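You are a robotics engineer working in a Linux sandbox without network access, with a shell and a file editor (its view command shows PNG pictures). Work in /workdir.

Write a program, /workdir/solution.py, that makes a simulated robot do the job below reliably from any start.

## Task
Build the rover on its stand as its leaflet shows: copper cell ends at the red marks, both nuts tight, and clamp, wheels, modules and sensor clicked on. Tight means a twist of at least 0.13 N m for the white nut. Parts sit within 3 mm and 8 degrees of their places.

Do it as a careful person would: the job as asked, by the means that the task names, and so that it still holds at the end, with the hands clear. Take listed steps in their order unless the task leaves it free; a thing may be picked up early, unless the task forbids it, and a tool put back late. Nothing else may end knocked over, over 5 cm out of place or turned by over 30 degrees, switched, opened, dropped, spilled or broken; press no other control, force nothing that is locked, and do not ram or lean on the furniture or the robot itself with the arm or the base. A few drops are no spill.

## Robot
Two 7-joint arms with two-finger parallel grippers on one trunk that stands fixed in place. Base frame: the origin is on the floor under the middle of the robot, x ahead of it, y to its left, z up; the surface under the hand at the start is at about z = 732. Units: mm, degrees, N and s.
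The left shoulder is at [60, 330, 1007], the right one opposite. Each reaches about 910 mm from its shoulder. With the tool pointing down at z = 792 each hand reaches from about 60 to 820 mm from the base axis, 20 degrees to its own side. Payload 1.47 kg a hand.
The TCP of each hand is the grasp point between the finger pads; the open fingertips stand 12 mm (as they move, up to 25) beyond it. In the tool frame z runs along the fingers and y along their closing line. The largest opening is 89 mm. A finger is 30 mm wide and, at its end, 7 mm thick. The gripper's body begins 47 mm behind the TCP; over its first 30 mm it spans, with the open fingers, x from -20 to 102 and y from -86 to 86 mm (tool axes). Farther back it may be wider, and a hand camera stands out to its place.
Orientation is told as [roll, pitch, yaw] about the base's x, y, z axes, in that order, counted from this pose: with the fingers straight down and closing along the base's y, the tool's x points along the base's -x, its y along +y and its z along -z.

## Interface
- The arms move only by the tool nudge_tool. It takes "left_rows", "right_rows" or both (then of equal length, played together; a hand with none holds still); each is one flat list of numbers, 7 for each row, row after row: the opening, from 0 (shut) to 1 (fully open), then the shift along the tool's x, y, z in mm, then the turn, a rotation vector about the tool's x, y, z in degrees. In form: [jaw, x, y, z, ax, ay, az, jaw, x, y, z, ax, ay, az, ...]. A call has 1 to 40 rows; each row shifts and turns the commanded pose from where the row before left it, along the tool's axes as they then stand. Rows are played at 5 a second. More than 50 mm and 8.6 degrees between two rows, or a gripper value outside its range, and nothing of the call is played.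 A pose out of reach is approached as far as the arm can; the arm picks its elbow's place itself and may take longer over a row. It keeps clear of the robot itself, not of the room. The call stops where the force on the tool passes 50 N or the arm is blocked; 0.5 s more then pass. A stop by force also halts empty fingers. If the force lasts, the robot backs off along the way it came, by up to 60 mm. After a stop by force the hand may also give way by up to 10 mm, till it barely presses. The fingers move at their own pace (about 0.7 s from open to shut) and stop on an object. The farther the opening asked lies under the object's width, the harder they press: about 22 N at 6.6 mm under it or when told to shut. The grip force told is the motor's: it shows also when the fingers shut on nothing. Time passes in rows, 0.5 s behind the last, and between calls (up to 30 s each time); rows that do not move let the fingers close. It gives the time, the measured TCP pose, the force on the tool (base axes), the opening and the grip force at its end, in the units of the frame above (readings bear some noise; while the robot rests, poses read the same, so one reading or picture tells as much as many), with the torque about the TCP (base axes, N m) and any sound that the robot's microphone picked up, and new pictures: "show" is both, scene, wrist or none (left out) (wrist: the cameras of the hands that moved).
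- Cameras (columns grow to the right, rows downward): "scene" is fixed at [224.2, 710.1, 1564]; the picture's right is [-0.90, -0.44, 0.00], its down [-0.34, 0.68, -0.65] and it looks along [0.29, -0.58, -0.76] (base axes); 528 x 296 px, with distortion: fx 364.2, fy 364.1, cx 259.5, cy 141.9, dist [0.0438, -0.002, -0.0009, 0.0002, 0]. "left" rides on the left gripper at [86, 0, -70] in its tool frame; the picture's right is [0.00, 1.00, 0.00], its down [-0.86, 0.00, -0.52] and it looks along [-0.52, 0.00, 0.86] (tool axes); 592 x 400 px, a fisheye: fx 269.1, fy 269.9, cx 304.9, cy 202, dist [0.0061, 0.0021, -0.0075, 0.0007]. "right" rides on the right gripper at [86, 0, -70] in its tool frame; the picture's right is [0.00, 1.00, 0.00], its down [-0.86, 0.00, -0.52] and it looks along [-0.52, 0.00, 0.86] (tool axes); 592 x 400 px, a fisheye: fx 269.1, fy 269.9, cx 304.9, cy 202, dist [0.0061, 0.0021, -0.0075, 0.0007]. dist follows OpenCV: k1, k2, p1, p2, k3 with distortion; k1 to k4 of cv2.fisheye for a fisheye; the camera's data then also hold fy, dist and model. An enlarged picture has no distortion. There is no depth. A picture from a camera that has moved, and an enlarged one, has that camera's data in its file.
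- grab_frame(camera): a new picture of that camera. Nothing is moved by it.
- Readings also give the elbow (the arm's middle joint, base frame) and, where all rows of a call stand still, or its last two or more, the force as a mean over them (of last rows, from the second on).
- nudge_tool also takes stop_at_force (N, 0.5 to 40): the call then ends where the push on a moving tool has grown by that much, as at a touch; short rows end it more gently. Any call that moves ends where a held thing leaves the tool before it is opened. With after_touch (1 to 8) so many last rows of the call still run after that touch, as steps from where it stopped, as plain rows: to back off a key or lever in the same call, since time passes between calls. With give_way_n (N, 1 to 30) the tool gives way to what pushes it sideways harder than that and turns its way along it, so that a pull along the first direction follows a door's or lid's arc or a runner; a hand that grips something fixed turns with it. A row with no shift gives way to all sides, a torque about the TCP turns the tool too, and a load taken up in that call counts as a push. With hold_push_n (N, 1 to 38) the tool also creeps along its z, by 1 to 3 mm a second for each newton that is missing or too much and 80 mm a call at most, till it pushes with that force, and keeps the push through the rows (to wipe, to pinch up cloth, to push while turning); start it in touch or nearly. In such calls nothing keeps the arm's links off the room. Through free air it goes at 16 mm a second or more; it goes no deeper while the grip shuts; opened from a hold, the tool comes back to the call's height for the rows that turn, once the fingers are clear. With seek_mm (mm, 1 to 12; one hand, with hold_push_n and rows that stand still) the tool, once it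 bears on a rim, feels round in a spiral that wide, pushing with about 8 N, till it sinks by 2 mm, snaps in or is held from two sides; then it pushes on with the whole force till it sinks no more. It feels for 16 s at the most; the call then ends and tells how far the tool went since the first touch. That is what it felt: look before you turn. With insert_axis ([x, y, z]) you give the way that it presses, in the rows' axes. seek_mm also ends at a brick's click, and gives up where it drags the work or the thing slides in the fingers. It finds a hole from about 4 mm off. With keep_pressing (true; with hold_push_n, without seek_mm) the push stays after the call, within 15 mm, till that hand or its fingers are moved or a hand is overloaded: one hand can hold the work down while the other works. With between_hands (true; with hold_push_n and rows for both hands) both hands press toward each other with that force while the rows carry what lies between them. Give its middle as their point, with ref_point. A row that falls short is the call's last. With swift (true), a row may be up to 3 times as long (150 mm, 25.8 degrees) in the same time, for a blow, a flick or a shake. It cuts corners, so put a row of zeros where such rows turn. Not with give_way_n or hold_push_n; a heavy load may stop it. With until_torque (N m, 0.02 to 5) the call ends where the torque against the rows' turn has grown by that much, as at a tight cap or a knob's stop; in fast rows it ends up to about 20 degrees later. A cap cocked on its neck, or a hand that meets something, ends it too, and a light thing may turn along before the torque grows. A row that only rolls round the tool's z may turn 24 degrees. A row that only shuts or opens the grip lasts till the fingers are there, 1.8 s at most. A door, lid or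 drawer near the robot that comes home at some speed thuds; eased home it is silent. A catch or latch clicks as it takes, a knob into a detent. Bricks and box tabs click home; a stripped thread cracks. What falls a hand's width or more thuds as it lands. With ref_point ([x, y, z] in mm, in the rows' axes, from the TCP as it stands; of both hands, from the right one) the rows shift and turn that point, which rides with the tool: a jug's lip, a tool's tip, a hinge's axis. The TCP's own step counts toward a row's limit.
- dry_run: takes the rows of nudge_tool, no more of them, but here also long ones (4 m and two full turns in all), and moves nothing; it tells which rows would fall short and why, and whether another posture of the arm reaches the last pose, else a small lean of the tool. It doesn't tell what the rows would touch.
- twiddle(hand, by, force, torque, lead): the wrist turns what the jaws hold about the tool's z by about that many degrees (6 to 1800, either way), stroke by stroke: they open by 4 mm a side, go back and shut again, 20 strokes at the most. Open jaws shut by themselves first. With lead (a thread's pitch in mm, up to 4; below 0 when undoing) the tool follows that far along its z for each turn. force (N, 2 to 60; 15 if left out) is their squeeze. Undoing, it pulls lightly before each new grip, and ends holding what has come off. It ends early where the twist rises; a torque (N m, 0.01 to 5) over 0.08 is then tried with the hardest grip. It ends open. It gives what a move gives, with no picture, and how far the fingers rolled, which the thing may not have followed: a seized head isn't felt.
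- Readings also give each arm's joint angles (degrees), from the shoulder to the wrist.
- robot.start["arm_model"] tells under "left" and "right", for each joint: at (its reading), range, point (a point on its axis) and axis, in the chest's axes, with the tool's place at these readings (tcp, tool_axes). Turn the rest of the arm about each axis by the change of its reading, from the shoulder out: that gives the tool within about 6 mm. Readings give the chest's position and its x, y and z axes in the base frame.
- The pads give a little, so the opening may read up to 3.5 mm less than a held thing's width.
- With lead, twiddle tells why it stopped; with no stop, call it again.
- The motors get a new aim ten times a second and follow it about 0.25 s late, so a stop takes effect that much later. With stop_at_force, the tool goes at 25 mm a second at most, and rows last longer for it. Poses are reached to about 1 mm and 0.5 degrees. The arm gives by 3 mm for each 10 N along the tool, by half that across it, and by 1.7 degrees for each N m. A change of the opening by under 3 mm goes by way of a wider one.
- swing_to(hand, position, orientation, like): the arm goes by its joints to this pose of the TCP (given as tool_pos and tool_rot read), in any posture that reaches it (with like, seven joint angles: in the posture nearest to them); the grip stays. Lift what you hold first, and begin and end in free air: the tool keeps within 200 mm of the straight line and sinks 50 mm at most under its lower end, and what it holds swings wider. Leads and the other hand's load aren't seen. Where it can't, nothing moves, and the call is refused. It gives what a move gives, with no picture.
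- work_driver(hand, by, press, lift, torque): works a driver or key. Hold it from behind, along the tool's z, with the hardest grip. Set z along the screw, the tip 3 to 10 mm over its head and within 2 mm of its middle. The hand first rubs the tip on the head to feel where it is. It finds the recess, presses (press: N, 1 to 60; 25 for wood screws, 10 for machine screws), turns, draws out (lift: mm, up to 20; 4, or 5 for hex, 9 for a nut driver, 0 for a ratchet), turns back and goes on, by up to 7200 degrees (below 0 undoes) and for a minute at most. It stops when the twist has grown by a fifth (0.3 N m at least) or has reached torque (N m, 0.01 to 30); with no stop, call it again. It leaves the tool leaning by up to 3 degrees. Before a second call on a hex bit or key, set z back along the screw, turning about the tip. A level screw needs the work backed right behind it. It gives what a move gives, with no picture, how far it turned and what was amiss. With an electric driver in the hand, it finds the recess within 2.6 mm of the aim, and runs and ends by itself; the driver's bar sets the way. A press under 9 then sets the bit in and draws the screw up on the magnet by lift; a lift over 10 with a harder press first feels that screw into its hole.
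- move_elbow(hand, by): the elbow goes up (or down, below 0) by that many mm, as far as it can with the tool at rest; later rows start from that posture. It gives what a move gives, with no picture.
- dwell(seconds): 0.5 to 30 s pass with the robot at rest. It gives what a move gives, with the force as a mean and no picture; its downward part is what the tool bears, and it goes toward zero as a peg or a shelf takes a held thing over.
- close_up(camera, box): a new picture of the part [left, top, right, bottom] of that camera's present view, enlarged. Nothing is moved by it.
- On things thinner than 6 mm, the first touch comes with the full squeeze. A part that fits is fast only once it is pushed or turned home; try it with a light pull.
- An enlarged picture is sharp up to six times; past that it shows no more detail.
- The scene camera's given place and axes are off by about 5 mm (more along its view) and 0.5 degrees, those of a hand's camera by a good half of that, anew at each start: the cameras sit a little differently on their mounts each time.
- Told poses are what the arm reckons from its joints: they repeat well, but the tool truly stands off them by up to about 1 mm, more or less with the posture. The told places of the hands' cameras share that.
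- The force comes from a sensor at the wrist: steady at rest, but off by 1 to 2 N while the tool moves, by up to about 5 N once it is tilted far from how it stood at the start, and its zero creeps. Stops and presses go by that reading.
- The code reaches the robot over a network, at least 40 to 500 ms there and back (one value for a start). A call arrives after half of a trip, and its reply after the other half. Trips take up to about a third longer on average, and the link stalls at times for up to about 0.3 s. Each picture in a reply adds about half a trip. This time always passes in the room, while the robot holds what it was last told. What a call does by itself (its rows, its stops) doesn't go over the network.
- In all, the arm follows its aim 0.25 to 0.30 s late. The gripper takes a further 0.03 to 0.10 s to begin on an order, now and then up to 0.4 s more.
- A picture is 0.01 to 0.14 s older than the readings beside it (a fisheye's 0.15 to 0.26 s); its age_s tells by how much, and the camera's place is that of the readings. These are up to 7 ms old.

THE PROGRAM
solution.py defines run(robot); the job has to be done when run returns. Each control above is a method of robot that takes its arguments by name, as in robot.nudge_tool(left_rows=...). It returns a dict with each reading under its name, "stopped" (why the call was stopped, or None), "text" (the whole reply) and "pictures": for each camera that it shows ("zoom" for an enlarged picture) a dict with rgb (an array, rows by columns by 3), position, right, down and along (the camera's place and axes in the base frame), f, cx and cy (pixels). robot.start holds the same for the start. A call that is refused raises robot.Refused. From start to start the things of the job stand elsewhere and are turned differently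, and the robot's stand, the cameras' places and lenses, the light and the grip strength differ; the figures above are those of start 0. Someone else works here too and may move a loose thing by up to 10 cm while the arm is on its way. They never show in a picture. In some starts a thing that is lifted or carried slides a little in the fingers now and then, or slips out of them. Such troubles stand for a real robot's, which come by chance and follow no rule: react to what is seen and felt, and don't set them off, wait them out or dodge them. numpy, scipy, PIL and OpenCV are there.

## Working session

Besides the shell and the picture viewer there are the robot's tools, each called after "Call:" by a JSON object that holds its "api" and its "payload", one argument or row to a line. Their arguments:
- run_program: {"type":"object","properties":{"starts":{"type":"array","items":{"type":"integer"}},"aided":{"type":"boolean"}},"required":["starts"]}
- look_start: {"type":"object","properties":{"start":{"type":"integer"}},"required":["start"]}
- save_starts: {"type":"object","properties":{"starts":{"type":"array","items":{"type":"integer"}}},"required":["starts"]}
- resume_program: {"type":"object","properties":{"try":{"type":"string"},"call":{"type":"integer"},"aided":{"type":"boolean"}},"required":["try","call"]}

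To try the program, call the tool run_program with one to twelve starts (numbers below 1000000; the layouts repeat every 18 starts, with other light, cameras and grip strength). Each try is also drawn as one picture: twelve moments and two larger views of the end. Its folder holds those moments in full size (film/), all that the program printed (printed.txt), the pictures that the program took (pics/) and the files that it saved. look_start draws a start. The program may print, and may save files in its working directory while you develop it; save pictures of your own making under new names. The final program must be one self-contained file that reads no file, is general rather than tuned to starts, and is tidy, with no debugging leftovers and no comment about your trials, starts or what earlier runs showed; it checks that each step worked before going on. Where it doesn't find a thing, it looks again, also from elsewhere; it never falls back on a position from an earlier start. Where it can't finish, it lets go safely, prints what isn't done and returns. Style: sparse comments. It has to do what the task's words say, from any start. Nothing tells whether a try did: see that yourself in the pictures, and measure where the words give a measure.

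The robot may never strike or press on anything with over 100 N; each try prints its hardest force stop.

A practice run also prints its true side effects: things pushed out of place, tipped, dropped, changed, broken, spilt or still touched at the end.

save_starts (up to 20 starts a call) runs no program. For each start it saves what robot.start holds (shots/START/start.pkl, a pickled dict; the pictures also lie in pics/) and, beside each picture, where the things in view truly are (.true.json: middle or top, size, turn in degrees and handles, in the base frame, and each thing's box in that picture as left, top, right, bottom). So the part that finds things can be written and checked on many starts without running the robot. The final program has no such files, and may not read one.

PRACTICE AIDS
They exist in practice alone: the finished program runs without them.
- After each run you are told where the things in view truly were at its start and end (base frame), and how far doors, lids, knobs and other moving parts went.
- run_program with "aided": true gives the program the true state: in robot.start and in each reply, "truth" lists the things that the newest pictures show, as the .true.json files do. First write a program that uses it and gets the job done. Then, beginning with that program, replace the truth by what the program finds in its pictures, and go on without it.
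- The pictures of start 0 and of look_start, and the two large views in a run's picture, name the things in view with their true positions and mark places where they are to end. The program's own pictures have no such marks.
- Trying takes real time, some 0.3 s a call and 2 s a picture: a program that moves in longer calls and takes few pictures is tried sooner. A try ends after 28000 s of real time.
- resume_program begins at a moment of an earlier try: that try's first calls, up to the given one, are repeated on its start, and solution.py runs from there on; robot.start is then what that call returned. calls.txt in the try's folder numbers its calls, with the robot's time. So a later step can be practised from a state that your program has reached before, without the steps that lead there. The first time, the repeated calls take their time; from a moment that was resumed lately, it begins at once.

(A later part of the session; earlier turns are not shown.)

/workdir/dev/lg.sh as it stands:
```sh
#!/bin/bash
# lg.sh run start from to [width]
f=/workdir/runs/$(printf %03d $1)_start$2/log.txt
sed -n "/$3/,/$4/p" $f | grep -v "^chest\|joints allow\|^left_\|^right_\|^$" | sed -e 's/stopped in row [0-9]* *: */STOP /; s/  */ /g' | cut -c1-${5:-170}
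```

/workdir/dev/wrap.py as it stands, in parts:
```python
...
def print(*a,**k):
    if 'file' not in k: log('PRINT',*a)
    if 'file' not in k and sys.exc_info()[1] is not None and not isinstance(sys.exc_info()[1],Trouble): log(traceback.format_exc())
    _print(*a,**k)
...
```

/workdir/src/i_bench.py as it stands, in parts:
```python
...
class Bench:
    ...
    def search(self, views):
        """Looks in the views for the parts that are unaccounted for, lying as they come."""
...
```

```bash
cd /workdir; dev/lg.sh 21 77 "===== cell 1" "===== deck" 200 | head -190; cat dev/wrap.py
```

```text
 539.4 ===== cell 1 #249 cpu 67 rss 339
 546.7 base [0.34 0.05 0.02 0. 0. 0.08] play [ 0.64 0.12 -0.38] [0.75] v050
 546.7 red 0.89
 546.7 red 0.00
 551.2 inspect cell [460.41 -39.04 739.59] up [0. 0. 1.] moved [0.4 0.1] [0.78, 0.78] v051
 551.2 PICK #253 cell left cost 0.0 w 50 open 63 lean 0 
 554.4 confirm [-0.4 0.23 0.04 -0.01 0. 0.13] [0.88, 0.77, 0.86] v052
 558.2 #257 nudge stop_=5 [459.3 -38.7 763.1] F [-0.3 0.4 0.2] gap 62.6 | 
 561.4 picked gap 49.3 force 22.6
 564.5 held [-0.56 0.54 -0.08 0.29 0. -0.16] [0.86, 0.86] v053
 564.5 base [-0.18 -0.07 0.24 0. 0. 0.01] play [ 0.64 0.12 -0.38] [0.76] v054
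 565.9 lined [-0.29 -0.04 -0.54 -0.22 -0.09 0.06] 1 goal [601.05 -47.14 807.02]
 568.6 #263 nudge stop_=5 [602.2 -48.1 799.7] F [-1. 1. 3.6] gap 49.3 | 
 579.4 #264 nudge hold_=9 seek_=3 [602.5 -46.8 796.1] F [-1.6 0.7 1.1] gap 49.3 | the left tool went since the first touch: [0.3, 1.2, -3.6] / STOP it sank and bears again, or is held from two sides
 579.4 PUSHED [-0.55 0.99 0.04 -1.6 0.01 0.04]
 582.4 base [-1.38 0.15 -0.15 0. 0. 0.29] play [ 0.64 0.12 -0.38] [0.8] v055
 582.4 SEATED cell 1 [0.26 0.25 0.27 0.1 0. 0.07] [0.86] v056
 582.4 ===== cell 2 #267 cpu 69 rss 339
 584.9 base [-0.14 0.2 0.01 0. 0. 0.01] play [ 0.64 0.12 -0.38] [0.75] v057
 584.9 red 0.00
 584.9 red 0.99
 588.0 inspect cell [ 470.66 -152.85 745.39] up [ 0. -0.03 1. ] moved [5.9 7.4] [0.85, 0.85] v058
 590.6 inspect cell [ 454.53 -115.21 745.14] up [ 0. -0.06 1. ] moved [6. 5.5] [0.72, 0.72] v059
 590.6 PICK #273 cell left cost 0.6 w 50 open 63 lean 0 
 593.6 confirm [ 0.15 0.23 -0.31 -2.26 -0. -1.09] [0.72, 0.87, 0.8] v060
 597.3 #277 nudge stop_=5 [ 452.2 -114.4 768.8] F [-0.8 0. -0.2] gap 62.6 | 
 600.3 picked gap 50.0 force 25.0
 603.7 held [-0.13 -0.93 -0.08 -0.22 0. 0.33] [0.82, 0.82] v061
 603.7 base [ 0.28 -0.16 -0.08 -0. -0. -0.03] play [ 0.64 0.12 -0.38] [0.72] v062
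 606.2 lined [-0.16 -0.12 -0.16 0.18 -0.09 0.23] 2 goal [602.52 -64.45 807.63]
 608.9 #284 nudge stop_=5 [603.5 -64.2 798.7] F [-0.8 0.1 1.5] gap 49.3 | 
 618.1 #285 nudge hold_=9 seek_=3 [599.7 -64.6 796.2] F [ 0.6 -0.8 0.9] gap 49.3 | the left tool went since the first touch: [-3.5, 0.3, -1.8] / STOP it sank and bears again, or is held from two sides
 618.1 PUSHED [-0.09 -3.15 -0.84 1.02 -0.37 1.27]
 621.1 base [-0.25 -1.77 0.1 0. 0. 0.02] play [ 0.64 0.12 -0.38] [0.79] v063
 621.1 SEATED cell 2 [ 0.32 -0.31 0.93 2.05 0.01 -0.07] [0.68] v064
 621.1 ===== cell 3 #288 cpu 71 rss 339
 623.6 base [-0. 0.52 0.05 0. 0. 0.01] play [ 0.64 0.12 -0.38] [0.72] v065
 623.6 red 0.79
 623.6 red 0.00
 632.1 #293 swing hand=left [ 380.2 419.7 1049.6] F [-1.4 -0.1 -0.3] gap 88.9 | 
 635.3 inspect cell [ 471.67 -192.51 744.21] up [0. 0. 1.] moved [6.4 6.5] [0.81, 0.81] v066
 637.6 inspect cell [ 470.71 -153.1 744.41] up [-0. 0. 1.] moved [1. 2.2] [0.79, 0.79] v067
 637.6 PICK #297 cell right cost 0.2 w 50 open 63 lean 0 
 641.1 confirm [-0.12 0.12 0.49 -0.08 0. 0.03] [0.79, 0.86, 0.79] v068
 644.8 #301 nudge stop_=5 [ 470.6 -152.5 769.5] F [-1.1 0.4 0.8] gap 62.6 | 
 647.8 picked gap 49.0 force 23.5
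 652.0 held [ 0.01 -0.62 0.55 0.05 -0. -0.02] [0.8, 0.8] v069
 652.0 base [-0.06 0.13 -0.04 0. 0. -0.01] play [ 0.64 0.12 -0.38] [0.7] v070
 655.8 lined [-0.43 -0.31 0.34 0.11 0.07 -0.08] 3 goal [599.24 -83.3 806.75]
 658.3 #310 nudge stop_=5 [599.1 -83.1 797.2] F [0.4 0.3 1.7] gap 49.0 | 
 658.3 PUSHED [ 0.59 -0.27 0.66 0.17 -0.11 -0.02]
 661.3 base [-0.03 -0. 0.13 0. 0. -0. ] play [ 0.64 0.12 -0.38] [0.78] v071
 661.3 SEATED cell 3 [-0.52 -0.22 1.19 -0.3 -0. 0.12] [0.7] v072
 661.3 ===== cell 4 #313 cpu 73 rss 339
 663.8 base [ 0.09 0.02 0.06 0. 0. -0.01] play [ 0.64 0.12 -0.38] [0.71] v073
 663.8 red 0.00
 663.8 red 1.00
 666.8 inspect cell [ 470.55 -192.47 744.13] up [0. 0. 1.] moved [1.1 0.2] [0.76, 0.76] v074
 666.8 PICK #317 cell right cost 0.3 w 50 open 63 lean 0 
 670.0 confirm [-0.08 0.33 1.23 0.11 -0. 0.09] [0.76, 0.87, 0.67] v075
 673.7 #321 nudge stop_=5 [ 469.9 -191.6 768.7] F [-0.9 0.4 0.8] gap 62.6 | 
 676.7 picked gap 49.3 force 22.5
 683.4 held [-0.01 -0.82 -0.02 -0.57 -0. 0.21] [0.76, 0.76] v076
 683.4 base [-0.68 -0.06 0.02 -0. -0. 0.02] play [ 0.64 0.12 -0.38] [0.49] v077
 687.0 lined [-0.68 0.04 0.14 0.31 0.08 0.09] 3 goal [ 600.67 -100.26 806.55]
 689.5 #329 nudge stop_=5 [ 601.4 -100.1 798.1] F [-1.1 -0.2 2.6] gap 49.3 | 
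 701.6 #330 nudge hold_=9 seek_=3 [ 600. -104.9 795.8] F [ 0.5 -0.9 1.5] gap 49.3 | the right tool went since the first touch: [-1.5, -5.1, -1.8] / STOP it sank and bears again, or is held from two si
 701.6 PUSHED [ 5.05 -0.89 -0.64 0.97 0.72 2.3 ]
 705.0 base [ 0.27 -0.27 -0.01 0. 0. -0. ] play [ 0.64 0.12 -0.38] [0.67] v078
 705.0 SEATED cell 4 [ 0.58 -0.4 0.12 -0.2 -0. -0.3 ] [0.79] v079
 705.0 ===== deck #333 cpu 75 rss 339

# ======== DEV ONLY ========
import os, sys, time, pickle, re, traceback, resource
np.set_printoptions(precision=2,suppress=True,linewidth=200)
_LOG=open('log.txt','w'); _S={'t':0,'n':0,'calls':0,'pics':0}
def log(*a): print('%6.1f'%_S['t'],*a,file=_LOG,flush=True)
def _draw(view,items,name,step=0.8,size=560):
    im=(255*np.clip(view.image/np.percentile(view.image,99.5),0,1)**0.7).astype(np.uint8)[:,:,::-1].copy()
    for k,(s,T) in enumerate(items):
        p,t,n=visible_edges(s,T,view,step,[it for j,it in enumerate(items) if j!=k])
        for u,v in view.project(p): cv2.circle(im,(int(round(u*16)),int(round(v*16))),10,(0,255,0),-1,cv2.LINE_AA,4)
    _S['n']+=1; cv2.putText(im,'%d %s'%(_S['n'],name),(3,18),0,0.6,(0,255,255),2)
    cv2.imwrite('v%03d.jpg'%_S['n'],im,[cv2.IMWRITE_JPEG_QUALITY,88]); return 'v%03d'%_S['n']
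def _keep(view,**more):
    pickle.dump(dict(lens=view.lens,rgb=view.rgb,camera=view.camera,tool=view.tool,gap=view.gap,balance=view.balance,**more),open('v%03d.pkl'%_S['n'],'wb'))
def _wrap(cls,name):
    old=getattr(cls,name)
    def deco(f): setattr(cls,name,lambda self,*a,**k: f(old,self,*a,**k))
    return deco
def _names(things):
    nm={id(k.shape):k.name for k in KINDS}
    return [(nm.get(id(s),'chassis'),T) for s,T in things]
@_wrap(Hand,'view')
def _(old,self,picture):
    v=old(self,picture); v.rgb=picture['rgb']; v.gap=self.gap; v.balance=self.balance; return v
@_wrap(Link,'call')
def _(old,self,control,**k):
    r=old(self,control,**k); _S['calls']+=1; _S['t']=r.get('time_s',_S['t'])
    if r.get('truth'): _S['truth']=r['truth']
    o=' '.join('%s=%s'%(a[:5],b) for a,b in k.items() if not a.endswith('_rows') and a not in('position','orientation','like','box','camera','insert_axis'))
    if control not in('close_up','grab_frame'):
        h='left' if 'left_rows' in k or k.get('hand')=='left' else 'right'
        extra=[l for l in r['text'].split('\n') if not re.match(r'(left_|right_|chest|time_s|\w+ joints allow)',l) and l.strip()]
        if o or r['stopped'] or VERBOSE or 'heard' in r['text']: log('   #%d'%_S['calls'],control[:5],o,np.array(r[h+'_tool_pos']),'F',np.array(r[h+'_force']),'gap',r[h+'_finger_gap'],'|',re.sub(r'; the commanded pose.*|the force on the tool changed by|as much as was|\(\w+ hand\)','',' / '.join(extra))[:400])
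    return r
def _rel(A,B):
    D=inverse(A)@B; return np.r_[D[:3,3],turn_of(D[:3,:3])]
_F=[]; _fit=Fit.__init__
def _finit(self,*a,**k): _fit(self,*a,**k); _F.append(self); del _F[:-6]
Fit.__init__=_finit
def _qs(n): return [round(float(f.quality),2) for f in _F[-n:]]
@_wrap(Bench,'get_bearings')
def _(old,self,pose):
    old(self,pose); h=self.hand; log('bearings',h.name,'mount',_rel(np.eye(4),h.mount),'chassis',h.chassis[:3,3],turn_of(h.chassis[:3,:3]),h.balance)
@_wrap(Bench,'search')
def _(old,self,*a,**k):
    n=list(self.parts); r=old(self,*a,**k); log('search',[(p.kind.name,*p.middle.round().astype(int).tolist()) for p in self.parts if p not in n]); return r
@_wrap(Bench,'inspect')
def _(old,self,part,*a):
    before=part.pose; look=self.hand.look; seen=[]
    self.hand.look=lambda *a: seen.append(look(*a)) or seen[-1]
    r=None
    try: r=old(self,part,*a); return r
    finally:
        del self.hand.look
        if seen: log('inspect' if r else 'NOT inspected',part.kind.name,part.middle,'up',part.pose[2,:3],'moved',np.round(apart(before,part.pose),1),_qs(2),_draw(seen[-1],[(part.kind.shape,part.pose)],'inspect')); _keep(seen[-1],kind=part.kind.name,pose=before,others=_names(self.neighbours(part)))
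@_wrap(Handler,'confirm')
def _(old,self,part,pose,view,others):
    new=pose
    try: new=old(self,part,pose,view,others); return new
    finally: log('confirm',_rel(pose,new),_qs(3),_draw(view,[(part.kind.shape,new)],'confirm')); _keep(view,kind=part.kind.name,pose=pose,others=_names(others))
@_wrap(Handler,'pick')
def _(old,self,job,part,g):
    lean=lambda T:round(np.degrees(np.arctan2(T[2,0],-T[2,2])))
    log('PICK #%d'%_S['calls'],part.kind.name,g.hand.name,'cost %.1f w %.0f open %.0f lean'%(g.cost,g.width,g.opening),lean(g.pose@g.grip),'' if g.goal is None else ('to',lean(g.goal@g.grip),g.goal[:3,3].round()))
    old(self,job,part,g); log('  picked gap',self.hand.gap,'force',self.hand.reading('grasp_force'))
@_wrap(Handler,'sight_held')
def _(old,self,view):
    g=self.grip; kind=self.held.kind
    try: return old(self,view)
    finally: log('held',_rel(g,self.grip),_qs(2),_draw(view,[(kind.shape,view.tool@inverse(self.grip))],'held')); _keep(view,kind=kind.name,pose=view.tool@inverse(g),others=_names(self.assembly()))
@_wrap(Handler,'base_fit')
def _(old,self,job,view):
    was=self.seat_of(job); seat=old(self,job,view); base=seat@inverse(job.seat)
    log('base',_rel(was@inverse(job.seat),base),'play',_rel(np.eye(4),self.play)[[0,1,5]],_qs(1),_draw(view,[(job.base.kind.shape if job.base else CHASSIS,base)],'base')); return seat
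@_wrap(Handler,'line_up')
def _(old,self,view,goal,way):
    c=_S['calls']; old(self,view,goal,way); log('lined',twist_between(self.hand.pose,goal),_S['calls']-c,'goal',goal[:3,3])
@_wrap(Handler,'push_home')
def _(old,self,job,goal,way):
    r=old(self,job,goal,way); C=inverse(self.chassis); log('PUSHED' if r else 'NOT HOME',twist_between(C@goal,C@self.hand.pose)); return r
@_wrap(Handler,'sight_seated')
def _(old,self,job,part):
    base=self.base_fit; seen=[]
    self.base_fit=lambda *a: seen.append(base(*a)) or seen[-1]
    r=old(self,job,part); del self.base_fit; C=inverse(self.chassis); M=frame(part.kind.middle)
    log('SEATED' if r else 'NOT SEATED',job.name,twist_between(C@seen[-1]@M,C@part.pose@M),_qs(1),_draw(part.view,[(part.kind.shape,part.pose)],'verify')); _keep(part.view,kind=part.kind.name,pose=self.seat_of(job),others=_names(self.assembly())); return r
@_wrap(Bench,'identify')
def _(old,self,part,*more):
    look=Hand.look; seen=[]; before=part.pose
    Hand.look=lambda *a: seen.append(look(*a)) or seen[-1]
    try: r=old(self,part,*more)
    finally: Hand.look=look
    for v in seen: n=_draw(v,[(part.kind.shape,part.pose)],'identify'); _keep(v,kind=part.kind.name,pose=before,others=_names(self.neighbours(part)))
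    log('IDENTIFY',r,part.kind.name,part.middle,'up',part.pose[2,:3],'top',round(_S.get('top',0),1),'q',_S.get('q'),'truth',_truth(self,part),n); return r
def _truth(b,part):
    ts=[t for t in _S.get('truth',[]) if part.kind.name in t['name'] and 'centre' in t]
    return min((np.array(t['centre'],float) for t in ts),key=lambda c:np.linalg.norm(c-part.middle),default=None)
@_wrap(Locator,'fit')
def _(old,self):
    t=time.process_time(); r=old(self); _S['top']=self.floor+self.lifts[-1]; _S['q']='%.2f %.0fs'%(r.quality if r else 0,time.process_time()-t); return r
@_wrap(Handler,'way_out')
def _(old,self,*a):
    r=old(self,*a)
    if r.any(): log('WAY OUT',r)
    return r
@_wrap(Handler,'shove')
def _(old,self,part):
    log('SHOVE',part.kind.name,part.middle,'up',part.pose[2,:3]); return old(self,part)
@_wrap(Bench,'find')
def _(old,self,kind,views,near):
    for v in views: n=_draw(v,[],'find'); _keep(v,kind=kind.name,pose=np.eye(4),others=_names(self.things()))
    log('FIND',kind.name,n,'near',near); return old(self,kind,views,near)
_redness=redness
def redness(*a): r=_redness(*a); log('red %.2f'%r); return r
@_wrap(Builder,'persist')
def _(old,self,name,step,tries):
    if name!='survey': save_state(self,_S['jobs'](),_S['calls'])
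    _S['job']=name; log('=====',name,'#%d'%_S['calls'],'cpu %.0f'%time.process_time(),'rss',resource.getrusage(0).ru_maxrss//1000); return old(self,name,step,tries)
_print=print
def print(*a,**k):
    if 'file' not in k: log('PRINT',*a)
    if 'file' not in k and sys.exc_info()[1] is not None and not isinstance(sys.exc_info()[1],Trouble): log(traceback.format_exc())
    _print(*a,**k)
_leaflet=leaflet
def leaflet():
    jobs=_leaflet(); _S['jobs']=lambda: jobs; return jobs
def _known():
    k={n:v for n,v in globals().items() if isinstance(v,(Kind,Shape)) or (isinstance(v,type) and v.__module__==Bench.__module__)}
    k.update({'shape '+x.name:x.shape for x in KINDS}); return k
def save_state(b,jobs,name):
    ids={id(v):n for n,v in _known().items()}; ids[id(b.link.robot)]='robot'
    class P(pickle.Pickler):
        def persistent_id(self,o): return 'none' if isinstance(o,View) else ids.get(id(o))
    r=b.link.readings; b.link.readings={k:v for k,v in r.items() if k!='pictures'}
    import gzip
    with gzip.open('state_%s.gz'%name,'wb',1) as f: P(f).dump((b,[(j.part,j.seat) for j in jobs],{k:v for k,v in _S.items() if k!="jobs"}))
    b.link.readings=r
def load_state(robot,path,jobs):
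    import gzip
    k=_known(); k['robot']=robot; k['none']=None
    class U(pickle.Unpickler):
        def persistent_load(self,n): return k[n]
    b,parts,s=U(gzip.open(path,'rb')).load(); _S.update(s)
    for j,p in zip(jobs,parts): j.part,j.seat=p
    return b
@_wrap(Hand,'reach')
def _(old,self,*path,**k):
    try: return old(self,*path,**k)
    except Trouble:
        log('REACH',twist_between(self.pose,path[-1]),path[-1][:3,3],self.reading('joint angles'),self.arm.solve(path[-1]),self.link.readings['text'][-300:]); raise
_run=run
def run(robot):
    try: main(robot)
    except Exception: log(traceback.format_exc()); print('CRASH',traceback.format_exc()[-300:])
```

```bash
cd /workdir; cat dev/m.py; python3 dev/m.py 4 400 21_77:50 51 52 53 56 57 65 79
```

```text
import sys,cv2,numpy as np
cols,size=int(sys.argv[1]),int(sys.argv[2]); ims=[]; d=''
for a in sys.argv[3:]:
    if ':' in a: d,a=a.split(':'); d='runs/%03d_start%s/'%(int(d.split('_')[0]),d.split('_')[1])
    f=d+'v%03d.jpg'%int(a) if a.isdigit() else d+'pics/%03d_zoom.png'%int(a[1:]) if a[0]=='z' and a[1:].isdigit() else a
    im=cv2.imread(f); s=size/max(im.shape[:2]); im=cv2.resize(im,None,fx=s,fy=s,interpolation=cv2.INTER_AREA)
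    ims.append(cv2.copyMakeBorder(im,0,size-im.shape[0],0,size-im.shape[1],0))
while len(ims)%cols: ims.append(ims[0]*0)
cv2.imwrite('/tmp/a.png',np.vstack([np.hstack(ims[i:i+cols]) for i in range(0,len(ims),cols)]))
```

View /tmp/a.png

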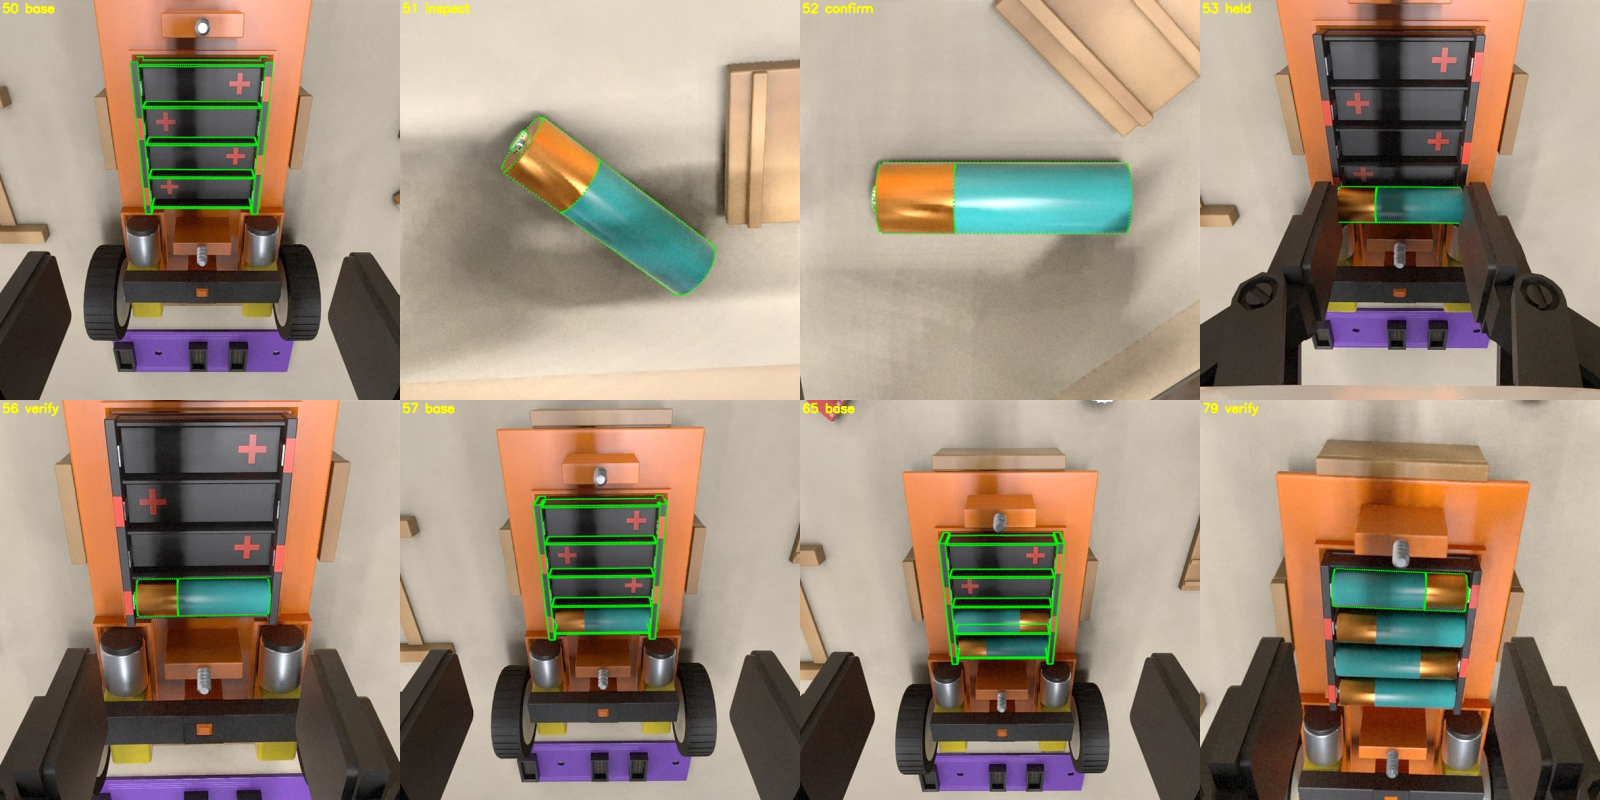

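```bash
cd /workdir; python3 dev/sum.py 21; dev/lg.sh 21 70 "===== deck" "===== rear" 200 | head -60
```

```text
70 | left motor: slid x-0.1 z-3.1 b5 v004 ; right motor: slid x0.3 z-2.8 b1 v013 ; right wheel: seek [0.7, 0.1, 1.0] ; deck: the deck slipped out of the fingers v086 ; controller: seek [0.0, -0.1, -3.9] ; sensor: seek [0.2, -0.5, -0.5]
71 | cell 3: seek [-1.1, 1.8, -2.0] ; cell 4: seek [-0.2, 4.0, -1.0] ; cell 4: NOT HOME [-3.02 -0.24 4.08 0.22 -1.07 0.17] ; controller: seek [-1.3, -2.7, -5.5]
72 | cell 4: seek [1.3, 0.5, -1.7] ; deck: the deck slipped out of the fingers v082 ; deck: slid x3.5 z1.2 b-8 v089 ; deck: the deck slipped out of the fingers v094 ; driver: seek [-0.4, 0.5, -4.0] ; controller: seek [-0.2, 0.0, -4.6] ; sensor: seek [-1.3, 2.2, -5.9]
73 | right motor: the motor has gone v012 ; holder: seek [-1.2, 0.0, -0.4] ; cell 4: seek [0.4, 1.2, -1.4] ; driver: seek [-0.6, 0.1, -4.1] ; controller: seek [-1.0, -0.4, -4.0] ; sensor: seek [-0.4, 0.5, -0.5]
74 | cell 2: seek [-1.8, 1.2, -2.1] ; controller: the fingers did not close on the controller v111 ; controller: NOT inspected controller [506.25 -251.68 739.03] up [-0. 0. 1.] moved [0. 0.] [0.02, 0.03] ; controller: the controller is not where it was v115 ; controller: seek [-0.2, 0.0, -4.1] ; sensor: seek [-1.4, -0.5, -4.0]
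75 | cell 2: seek [-0.6, 2.9, -0.7] ; cell 4: seek [-2.6, 0.8, -1.3] ; controller: seek [-1.0, -0.1, -3.9] ; sensor: seek [-0.5, 0.3, -0.8]
76 | right wheel: the holder slipped out of the fingers v043 ; controller: seek [-0.3, 0.1, -4.4]
77 | cell 1: seek [0.3, 1.2, -3.6] ; cell 2: seek [-3.5, 0.3, -1.8] ; cell 4: seek [-1.5, -5.1, -1.8] ; controller: seek [-0.2, -0.3, -4.6]
 745.1 ===== deck #341 cpu 80 rss 339
 748.7 inspect nut [ 515.97 -145.58 740.6 ] up [0. 0. 1.] moved [2.8 0. ] [0.88, 0.86] v084
 754.6 inspect deck [581.55 -80.69 738.86] up [0. 0. 1.] moved [0.5 0.1] [0.8, 0.79] v085
 754.6 PICK #345 deck left cost 0.2 w 14 open 27 lean 0 
 759.3 confirm [-0.14 -0.05 -0.11 0.07 0.07 -0.03] [0.74, 0.76, 0.74] v086
 763.7 #349 nudge stop_=5 [581.7 -83. 762.4] F [ 0.3 -0.1 -0.1] gap 26.8 | 
 767.0 picked gap 15.6 force 28.0
 769.5 #352 nudge [544.5 -16.7 836.4] F [ 0.5 0.3 -0.2] gap 3.6 | STOP the held thing left the tool
 769.5 REACH [-42.86 75.07 -5.98 0.23 -0.06 -0.98] [501.66 58.16 831.56] [ 48.9 33. -16.2 95. 11. 53.5 28.5] (array([[ 31.67, 19.23, -0. , 115.9 , -0.07, 44.83, 30.52]]), array([0.])) 9.2, -291.9, 128
stopped in row 9 (left hand): the held thing left the tool; the commanded pose is now the measured one
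 769.5 PRINT deck: the deck slipped out of the fingers
 774.9 FIND deck v087 near [544.27 -13.69 812.74]
 788.6 IDENTIFY True deck [575.44 -57.6 739.13] up [0. 0. 1.] top 761.5 q 0.65 23s truth None v090
 822.2 inspect driver [502.86 -83.05 742.21] up [-0. -0. 1.] moved [1.8 0.3] [0.85, 0.84] v091
 827.4 inspect deck [575.29 -55.06 737.35] up [-0. 0. 1.] moved [3.1 0.2] [0.85, 0.85] v092
 827.4 PICK #368 deck right cost 0.0 w 14 open 27 lean 0 
 832.0 confirm [-0.06 -0.2 -0.02 -0.01 -0.06 0.03] [0.81, 0.82, 0.81] v093
 836.3 #372 nudge stop_=5 [575.1 -59.2 760.7] F [-0.2 0. -0.2] gap 26.8 | 
 839.6 picked gap 15.6 force 28.4
 842.9 held [-0.22 0.45 -0.03 -0.23 -0.09 -0.14] [0.67, 0.67] v094
 842.9 base [ 0.05 -0.02 -0.03 -0. 0. 0.05] play [ 0.74 0.5 -0.88] [0.76] v095
 844.7 lined [-0.44 -0.11 -0.08 -0.2 -0.02 0.2 ] 1 goal [500.67 59.53 824.28]
 848.2 #378 nudge stop_=5 [501.2 59.6 810.8] F [ 0. -0.2 0.3] gap 15.6 | 
 850.0 #379 nudge hold_=8 [501.5 60.1 810.7] F [-1.5 -1.6 7.3] gap 15.6 | 
 850.0 PUSHED [-1.02 0.92 0.08 0.08 0.1 -0.1 ]
 855.3 base [-0.4 -0.05 -0.05 0. -0. -0.01] play [ 0.34 0.46 -0.89] [0.72] v096
 855.3 SEATED deck [-0.59 0.82 -0.16 0.06 0.25 -0.2 ] [0.7] v097
 855.3 ===== rear nut #383 cpu 109 rss 339
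```

```bash
cd /workdir; dev/lg.sh 21 72 "===== deck" "===== rear" 200 | head -70;  dev/lg.sh 21 76 "===== right wheel" "===== holder" 200 | head -40; dev/lg.sh 21 74 "===== controller" "===== sensor" 200 | head -40
```

```text
 623.9 ===== deck #324 cpu 65 rss 339
 627.8 inspect deck [622.09 90.65 748.46] up [-0.01 -0.01 1. ] moved [2.9 1. ] [0.48, 0.76] v081
 627.8 PICK #326 deck left cost 0.0 w 14 open 27 lean 0 
 631.7 confirm [-0.28 -0.1 -0.82 -0.86 -0.12 -0.05] [0.76, 0.72, 0.52] v082
 635.3 #330 nudge stop_=5 [620.6 87.5 771. ] F [0. 0.3 0.5] gap 27.2 | 
 638.4 picked gap 15.5 force 27.5
 641.4 #333 nudge [500.5 60.9 838.9] F [ 0. 0.8 -0.5] gap 4.5 | STOP the held thing left the tool
 641.4 REACH [ 0.09 -0.14 -9.17 0.1 0.37 -0.18] [501.55 60.87 830.32] [ 4.6 20.3 28.6 116.2 -13.4 46.4 40.1] (array([[ 31.39, 19.19, -0.01, 116.16, -0.06, 44.75, 30.41]]), array([0.])) .9, -276.0, 128
stopped in row 12 (left hand): the held thing left the tool; the commanded pose is now the measured one
 641.4 PRINT deck: the deck slipped out of the fingers
 646.2 FIND deck v083 near [502.06 64.3 815.51]
 655.8 IDENTIFY True deck [568.02 71.53 760.49] up [-0. -0.89 0.46] top 761.2 q 0.60 23s truth None v086
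 684.6 inspect deck [567.94 71.7 760.93] up [-0. -0.89 0.45] moved [0.5 0.4] [0.39, 0.68] v087
 684.6 PICK #345 deck left cost 7.6 w 14 open 27 lean -20 ('to', 43, array([562., 302., 733.]))
 689.0 confirm [ 0.04 0.1 -0. 0.04 -0.03 -0. ] [0.68, 0.67, 0.61] v088
 692.7 #349 nudge stop_=5 [580.2 65.1 786.6] F [ 1. -0.4 2.2] gap 26.8 | 
 695.6 picked gap 16.0 force 27.9
 700.4 held [ 3.47 0.35 1.17 0.17 -8.41 -1.49] [0.51, 0.69] v089
 704.0 #355 nudge stop_=3 [558. 315.4 764.6] F [0.1 0.9 2.4] gap 15.5 | 
 721.0 IDENTIFY True deck [562.67 301.85 738.74] up [ 0. -0. 1.] top 741.2 q 0.73 23s truth None v092
 754.4 inspect deck [562.92 301.54 738.38] up [0. 0. 1.] moved [0.5 0.1] [0.81, 0.81] v093
 754.4 PICK #366 deck left cost 0.6 w 14 open 27 lean 0 
 758.6 confirm [-0.03 -0.1 0.03 -0.01 -0. 0.06] [0.84, 0.82, 0.84] v094
 762.2 #370 nudge stop_=5 [558.3 301.6 762.2] F [-0.1 0.4 0.5] gap 27.2 | 
 765.7 #372 nudge [558.7 302.4 800.5] F [0. 0.3 0.4] gap 4.8 | STOP the held thing left the tool
 765.7 PRINT deck: the deck slipped out of the fingers
 773.2 FIND deck v095 near [562.74 302.39 776.72]
 785.2 IDENTIFY True deck [562.37 301.8 738.49] up [0. 0. 1.] top 741.2 q 0.73 22s truth None v098
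 811.5 inspect deck [562.63 301.81 738.5 ] up [ 0. -0. 1.] moved [0.3 0.1] [0.78, 0.78] v099
 811.5 PICK #384 deck left cost 1.5 w 14 open 27 lean 0 
 815.5 confirm [ 0.05 0.07 -0.21 0.09 0.02 0.05] [0.82, 0.78, 0.81] v100
 819.2 #388 nudge stop_=5 [558.4 302.3 762.2] F [0. 0.2 0.5] gap 27.2 | 
 822.2 picked gap 15.5 force 28.2
 826.3 held [ 0.11 0.65 0.38 0.15 0.18 -0.32] [0.64, 0.64] v101
 826.3 base [-0.7 -0.8 0.09 -0. -0. 0.84] play [ 0.02 -0.41 -0.08] [0.71] v102
 829.9 lined [-0.46 0.16 0.26 0.24 -0.11 0.18] 3 goal [501.31 60.93 826.19]
 833.1 #396 nudge stop_=5 [500.5 61. 812.3] F [-0.4 0.4 1.4] gap 15.5 | 
 834.7 #397 nudge hold_=8 [501.4 60.3 812.1] F [-1.8 1.5 7.9] gap 15.5 | 
 834.7 PUSHED [ 0.68 0.98 0.44 0.09 -0.04 -0.08]
 839.3 base [ 0.53 -0.15 -0.06 -0. -0. 0.04] play [ 0.55 -0.56 -0.04] [0.74] v103
 839.3 SEATED deck [ 0.04 0.13 -1.24 -0.65 0.84 -0.48] [0.69] v104
 839.3 ===== rear nut #401 cpu 143 rss 339
 501.3 ===== right wheel #212 cpu 62 rss 339
 505.1 inspect holder [426.3 101.6 739.65] up [0. 0. 1.] moved [ 7.8 89.5] [0.75, 0.75] v042
 505.1 PICK #214 holder left cost 2.4 w 58 open 71 lean 0 ('to', 0, array([581., 270., 733.]))
 509.6 confirm [ 0.47 -0.17 0. -0.03 0.03 -0.01] [0.63, 0.68, 0.63] v043
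 514.3 #218 nudge stop_=5 [420.5 102.1 755.5] F [-0.1 0.1 -0.3] gap 70.8 | 
 515.6 WAY OUT [-14.85 -14.85 0. ]
 517.9 PRINT right wheel: the holder slipped out of the fingers
 519.0 #221 nudge [405.4 88.1 793.2] F [-0.2 0.2 -0.5] gap 47.9 | STOP the held thing left the tool
 523.9 FIND holder v044 near [410.76 87.31 777.47]
 538.1 IDENTIFY True holder [411.47 86.48 739.99] up [-0. -0. 1.] top 760.5 q 0.71 25s truth None v047
 566.4 inspect cell [338.92 57.85 739.62] up [ 0. -0. 1.] moved [6.6 0.7] [0.86, 0.85] v048
 569.1 inspect holder [411.29 86.85 739.7 ] up [-0. 0. 1.] moved [0.5 0.2] [0.79, 0.79] v049
 569.1 PICK #234 holder left cost 2.6 w 58 open 71 lean 0 ('to', 0, array([581., 270., 733.]))
 573.7 confirm [-0.54 -0.09 -0.03 -0.05 0.01 0.04] [0.72, 0.66, 0.72] v050
 578.4 #238 nudge stop_=5 [412.2 87.5 755.8] F [-0.4 0. -0.2] gap 70.8 | 
 581.8 picked gap 58.0 force 20.1
 589.0 held [ 0.22 -0.25 -0.24 -0.04 0.15 -0.1 ] [0.6, 0.6] v051
 593.4 #244 nudge stop_=3 [581.8 271.2 756. ] F [-0.7 0.2 0. ] gap 58.0 | STOP asked
 609.7 IDENTIFY True holder [581.4 270.27 739.72] up [-0. -0. 1.] top 732.5 q 0.73 9s truth None v054
 629.8 inspect wheel [401.04 274.09 740.47] up [-0. 0. 1.] moved [0.6 0.1] [0.87, 0.87] v055
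 629.8 PICK #254 wheel left cost 5.7 w 56 open 69 lean -30 ('to', 60, array([481., 262., 760.]))
 634.9 confirm [-0.07 -0.1 0.03 -0.01 -0.07 0. ] [0.85, 0.86, 0.85] v056
 639.5 #258 nudge stop_=5 [401.3 274.9 760.6] F [-0.8 0.1 -0.3] gap 68.9 | 
 642.9 picked gap 54.9 force 17.6
 651.5 held [ 0.12 -0.45 -0.32 -0.45 -0.18 0.26] [0.82, 0.83] v057
 655.7 #264 nudge stop_=3 [481.6 290.9 760.5] F [-0.9 0.4 -0.4] gap 54.9 | 
 663.4 inspect wheel [481.66 269.54 760.46] up [1. 0. 0.] moved [0.9 0.3] [0.57, 0.6] v058
 663.4 PICK #268 wheel left cost 0.3 w 56 open 69 lean 0 
 667.3 confirm [-0.17 -0. 0.31 -0.05 -0.08 0. ] [0.54, 0.55, 0.59] v059
 672.3 #272 nudge stop_=5 [481.7 277.6 774.7] F [-0.5 0.1 -0.3] gap 68.9 | 
 676.5 picked gap 54.0 force 21.6
 680.9 held [ 0.4 -0.18 -0.33 -0. -1.19 0.01] [0.4, 0.38] v060
 680.9 base [ 0.37 -1.09 0.05 -0. -0. 1.55] play [ 0.65 -1.04 0.8 ] [0.65] v061
 685.4 lined [-0.25 -0.2 -0.11 0.12 -0.02 -0.03] 3 goal [423.59 119.81 784.53]
 688.8 #280 nudge stop_=5 [437.1 120.2 783.6] F [-0.4 0. -0.2] gap 54.0 | 
 690.7 #281 nudge hold_=8 [440.4 120.7 784.2] F [-8.3 2.4 5.4] gap 54.0 | heard: snap
 690.7 PUSHED [-0.38 3.55 0.23 -0.12 -0.02 -0.37]
 696.2 ===== holder #284 cpu 108 rss 339
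1178.3 ===== controller #432 cpu 78 rss 337
1185.3 inspect controller [ 506.42 -251.31 738.98] up [-0. 0. 1.] moved [0.5 0.1] [0.85, 0.84] v110
1185.3 PICK #434 controller right cost 0.3 w 36 open 49 lean 0 
1189.0 confirm [-0.21 0.35 0.05 -0.01 -0.03 0.05] [0.9, 0.82, 0.9] v111
1193.0 #438 nudge stop_=5 [ 506.6 -252.3 760.9] F [0.1 0. 0.1] gap 48.8 | 
1195.5 PRINT controller: the fingers did not close on the controller
1203.5 #444 swing hand=right [ 380.1 -420.4 1049.4] F [0.1 0.1 0.1] gap 88.8 | 
1207.0 NOT inspected controller [ 506.25 -251.68 739.03] up [-0. 0. 1.] moved [0. 0.] [0.02, 0.03] v112
1222.6 IDENTIFY False controller [ 506.25 -251.68 739.03] up [-0. 0. 1.] top 732.1 q 0.00 13s truth None v115
1222.6 PRINT controller: the controller is not where it was
1243.7 FIND controller v116 near [ 506.25 -251.68 739.03]
1256.3 IDENTIFY True controller [ 578.81 -265.83 739.3 ] up [-0. -0. 1.] top 732.1 q 0.83 8s truth None v119
1266.6 inspect sensor [ 632.98 -282.34 746.09] up [ 0. -0. 1.] moved [3. 4.] [0.84, 0.83] v120
1269.8 inspect controller [ 578.6 -266.11 738.94] up [ 0. -0. 1.] moved [0.5 0.1] [0.89, 0.87] v121
1269.8 PICK #466 controller right cost 0.0 w 36 open 49 lean 0 
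1273.3 confirm [-0.26 0.18 0.08 -0.05 -0.03 -0. ] [0.93, 0.86, 0.93] v122
1277.4 #470 nudge stop_=5 [ 579.4 -265.9 759.9] F [ 0. -0.3 0.2] gap 48.8 | 
1280.4 picked gap 36.0 force 25.9
1284.2 held [-0.62 -0.03 -1.04 -0.17 2.23 0.16] [0.77, 0.79] v123
1284.2 base [ 0.59 0.22 -0.08 0. -0. -0.07] play [ 0.03 -1.46 1. ] [0.7] v124
1286.0 lined [ 0.05 0.39 -0.19 0.39 0.21 0.04] 1 goal [551.14 -88.91 823.83]
1287.8 #476 nudge stop_=5 [551.8 -90.5 820.5] F [ 0. -0.6 0.1] gap 36.0 | STOP asked
1291.5 #477 nudge hold_=9 seek_=3 [551.4 -90.2 815.6] F [ 0. 0. -0.7] gap 36.0 | the right tool went since the first touch: [-0.2, 0.0, -4.1] / heard: snap / STOP it sank and bears again, or is held f
1293.2 #478 nudge hold_=8 [551.6 -90.1 815.1] F [-3.9 -2.4 7.5] gap 36.0 | 
1293.2 PUSHED [ 1.02 -0.17 -0.11 0.2 -0.5 -0.04]
1297.7 ===== sensor #481 cpu 105 rss 337
```

```bash
cd /workdir; grep -H "PRINT.*slipped out" runs/01[2-9]_*/log.txt runs/02*/log.txt | sed 's/log.txt: *//; s/PRINT//' | cut -c6-; echo; grep -H "held \[" runs/01[4-9]_*/log.txt runs/02*/log.txt | python3 -c "
import sys,re
for l in sys.stdin:
    x=[float(a) for a in re.search(r'\[(.*?)\]',l)[1].split()]
    if abs(x[0])>2 or abs(x[2])>3.3 or abs(x[4])>6: print(l.strip()[5:130])
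"
```

```text
015_start3/299.8  left wheel: the wheel slipped out of the fingers
015_start3/339.7  left wheel: the wheel slipped out of the fingers
016_start19/1090.5  sensor: the sensor slipped out of the fingers
017_start11/187.3  left motor: the motor slipped out of the fingers
017_start11/425.9  holder: the holder slipped out of the fingers
017_start11/569.6  cell 1: the cell slipped out of the fingers
017_start11/712.6  rear nut: the nut slipped out of the fingers
017_start11/1002.1  driver: the driver slipped out of the fingers
017_start11/1108.2  driver: the driver slipped out of the fingers
017_start11/1214.8  sensor: the sensor slipped out of the fingers
017_start12/144.8  left motor: the motor slipped out of the fingers
017_start12/202.7  holder: the holder slipped out of the fingers
017_start12/329.2  cell 1: the cell slipped out of the fingers
017_start12/413.2  rear nut: the nut slipped out of the fingers
017_start12/647.8  driver: the driver slipped out of the fingers
017_start12/772.9  sensor: the sensor slipped out of the fingers
017_start4/117.8  left motor: the motor slipped out of the fingers
017_start4/238.6  holder: the holder slipped out of the fingers
017_start4/342.3  cell 1: the cell slipped out of the fingers
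017_start4/449.2  rear nut: the nut slipped out of the fingers
017_start4/714.4  driver: the driver slipped out of the fingers
017_start4/948.4  sensor: the sensor slipped out of the fingers
018_start40/1305.6  front nut: the nut slipped out of the fingers
018_start48/586.8  holder: the holder slipped out of the fingers
020_start56/1268.4  driver: the driver slipped out of the fingers
020_start64/357.1  right wheel: the holder slipped out of the fingers
020_start64/463.5  holder: the holder slipped out of the fingers
021_start70/769.5  deck: the deck slipped out of the fingers
021_start72/641.4  deck: the deck slipped out of the fingers
021_start72/765.7  deck: the deck slipped out of the fingers
021_start76/517.9  right wheel: the holder slipped out of the fingers

014_start14/log.txt: 491.5 held [ 8.93  0.03 -0.81  0.01 -9.63  0.12] [0.42, 0.58] v047
014_start14/log.txt: 589.1 held [ 1.05 -0.04 -4.85 -0.   -1.5  -0.05] [0.48, 0.68] v054
014_start14/log.txt: 606.0 held [ 3.41 -0.06 -3.75  0.   -1.71  0.11] [0.53, 0.69] v056
014_start14/log.txt: 722.9 held [ 0.66 -0.03 -5.26 -0.   -1.91 -0.02] [0.42, 0.68] v067
014_start3/log.txt: 414.0 held [ 3.82 -0.04 -0.5   0.03 -8.16  0.35] [0.61, 0.64] v044
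015_start3/log.txt: 379.4 held [ 0.36 -0.16 -3.92  0.04 -0.14  0.08] [0.44, 0.72] v043
015_start8/log.txt: 653.2 held [-2.55 -0.14  2.8   0.19  0.    0.04] [0.76, 0.85] v073
017_start11/log.txt: 334.7 held [ 2.07 -0.26  0.31 -0.1  -4.21  0.32] [0.62, 0.63] v022
017_start12/log.txt: 697.0 held [-2.15 -0.13 -0.73 -0.27  5.99 -0.06] [0.73, 0.76] v059
018_start40/log.txt:1235.5 held [-2.13 -0.11 -0.14  0.05  4.55  0.  ] [0.96, 0.96] v105
018_start48/log.txt: 150.9 held [-1.75  0.1  -8.96  0.25  3.48  0.07] [0.28, 0.69] v006
018_start52/log.txt: 208.7 held [ 0.5   0.26 -6.9   0.48  0.18 -0.34] [0.41, 0.67] v013
020_start56/log.txt: 751.4 held [-0.34  0.52 -3.4  -0.19 -0.1  -0.17] [0.49, 0.59] v095
020_start64/log.txt: 527.5 held [-1.08 -0.14 -4.19  0.31  2.05 -0.37] [0.61, 0.7] v055
021_start72/log.txt: 700.4 held [ 3.47  0.35  1.17  0.17 -8.41 -1.49] [0.51, 0.69] v089
```

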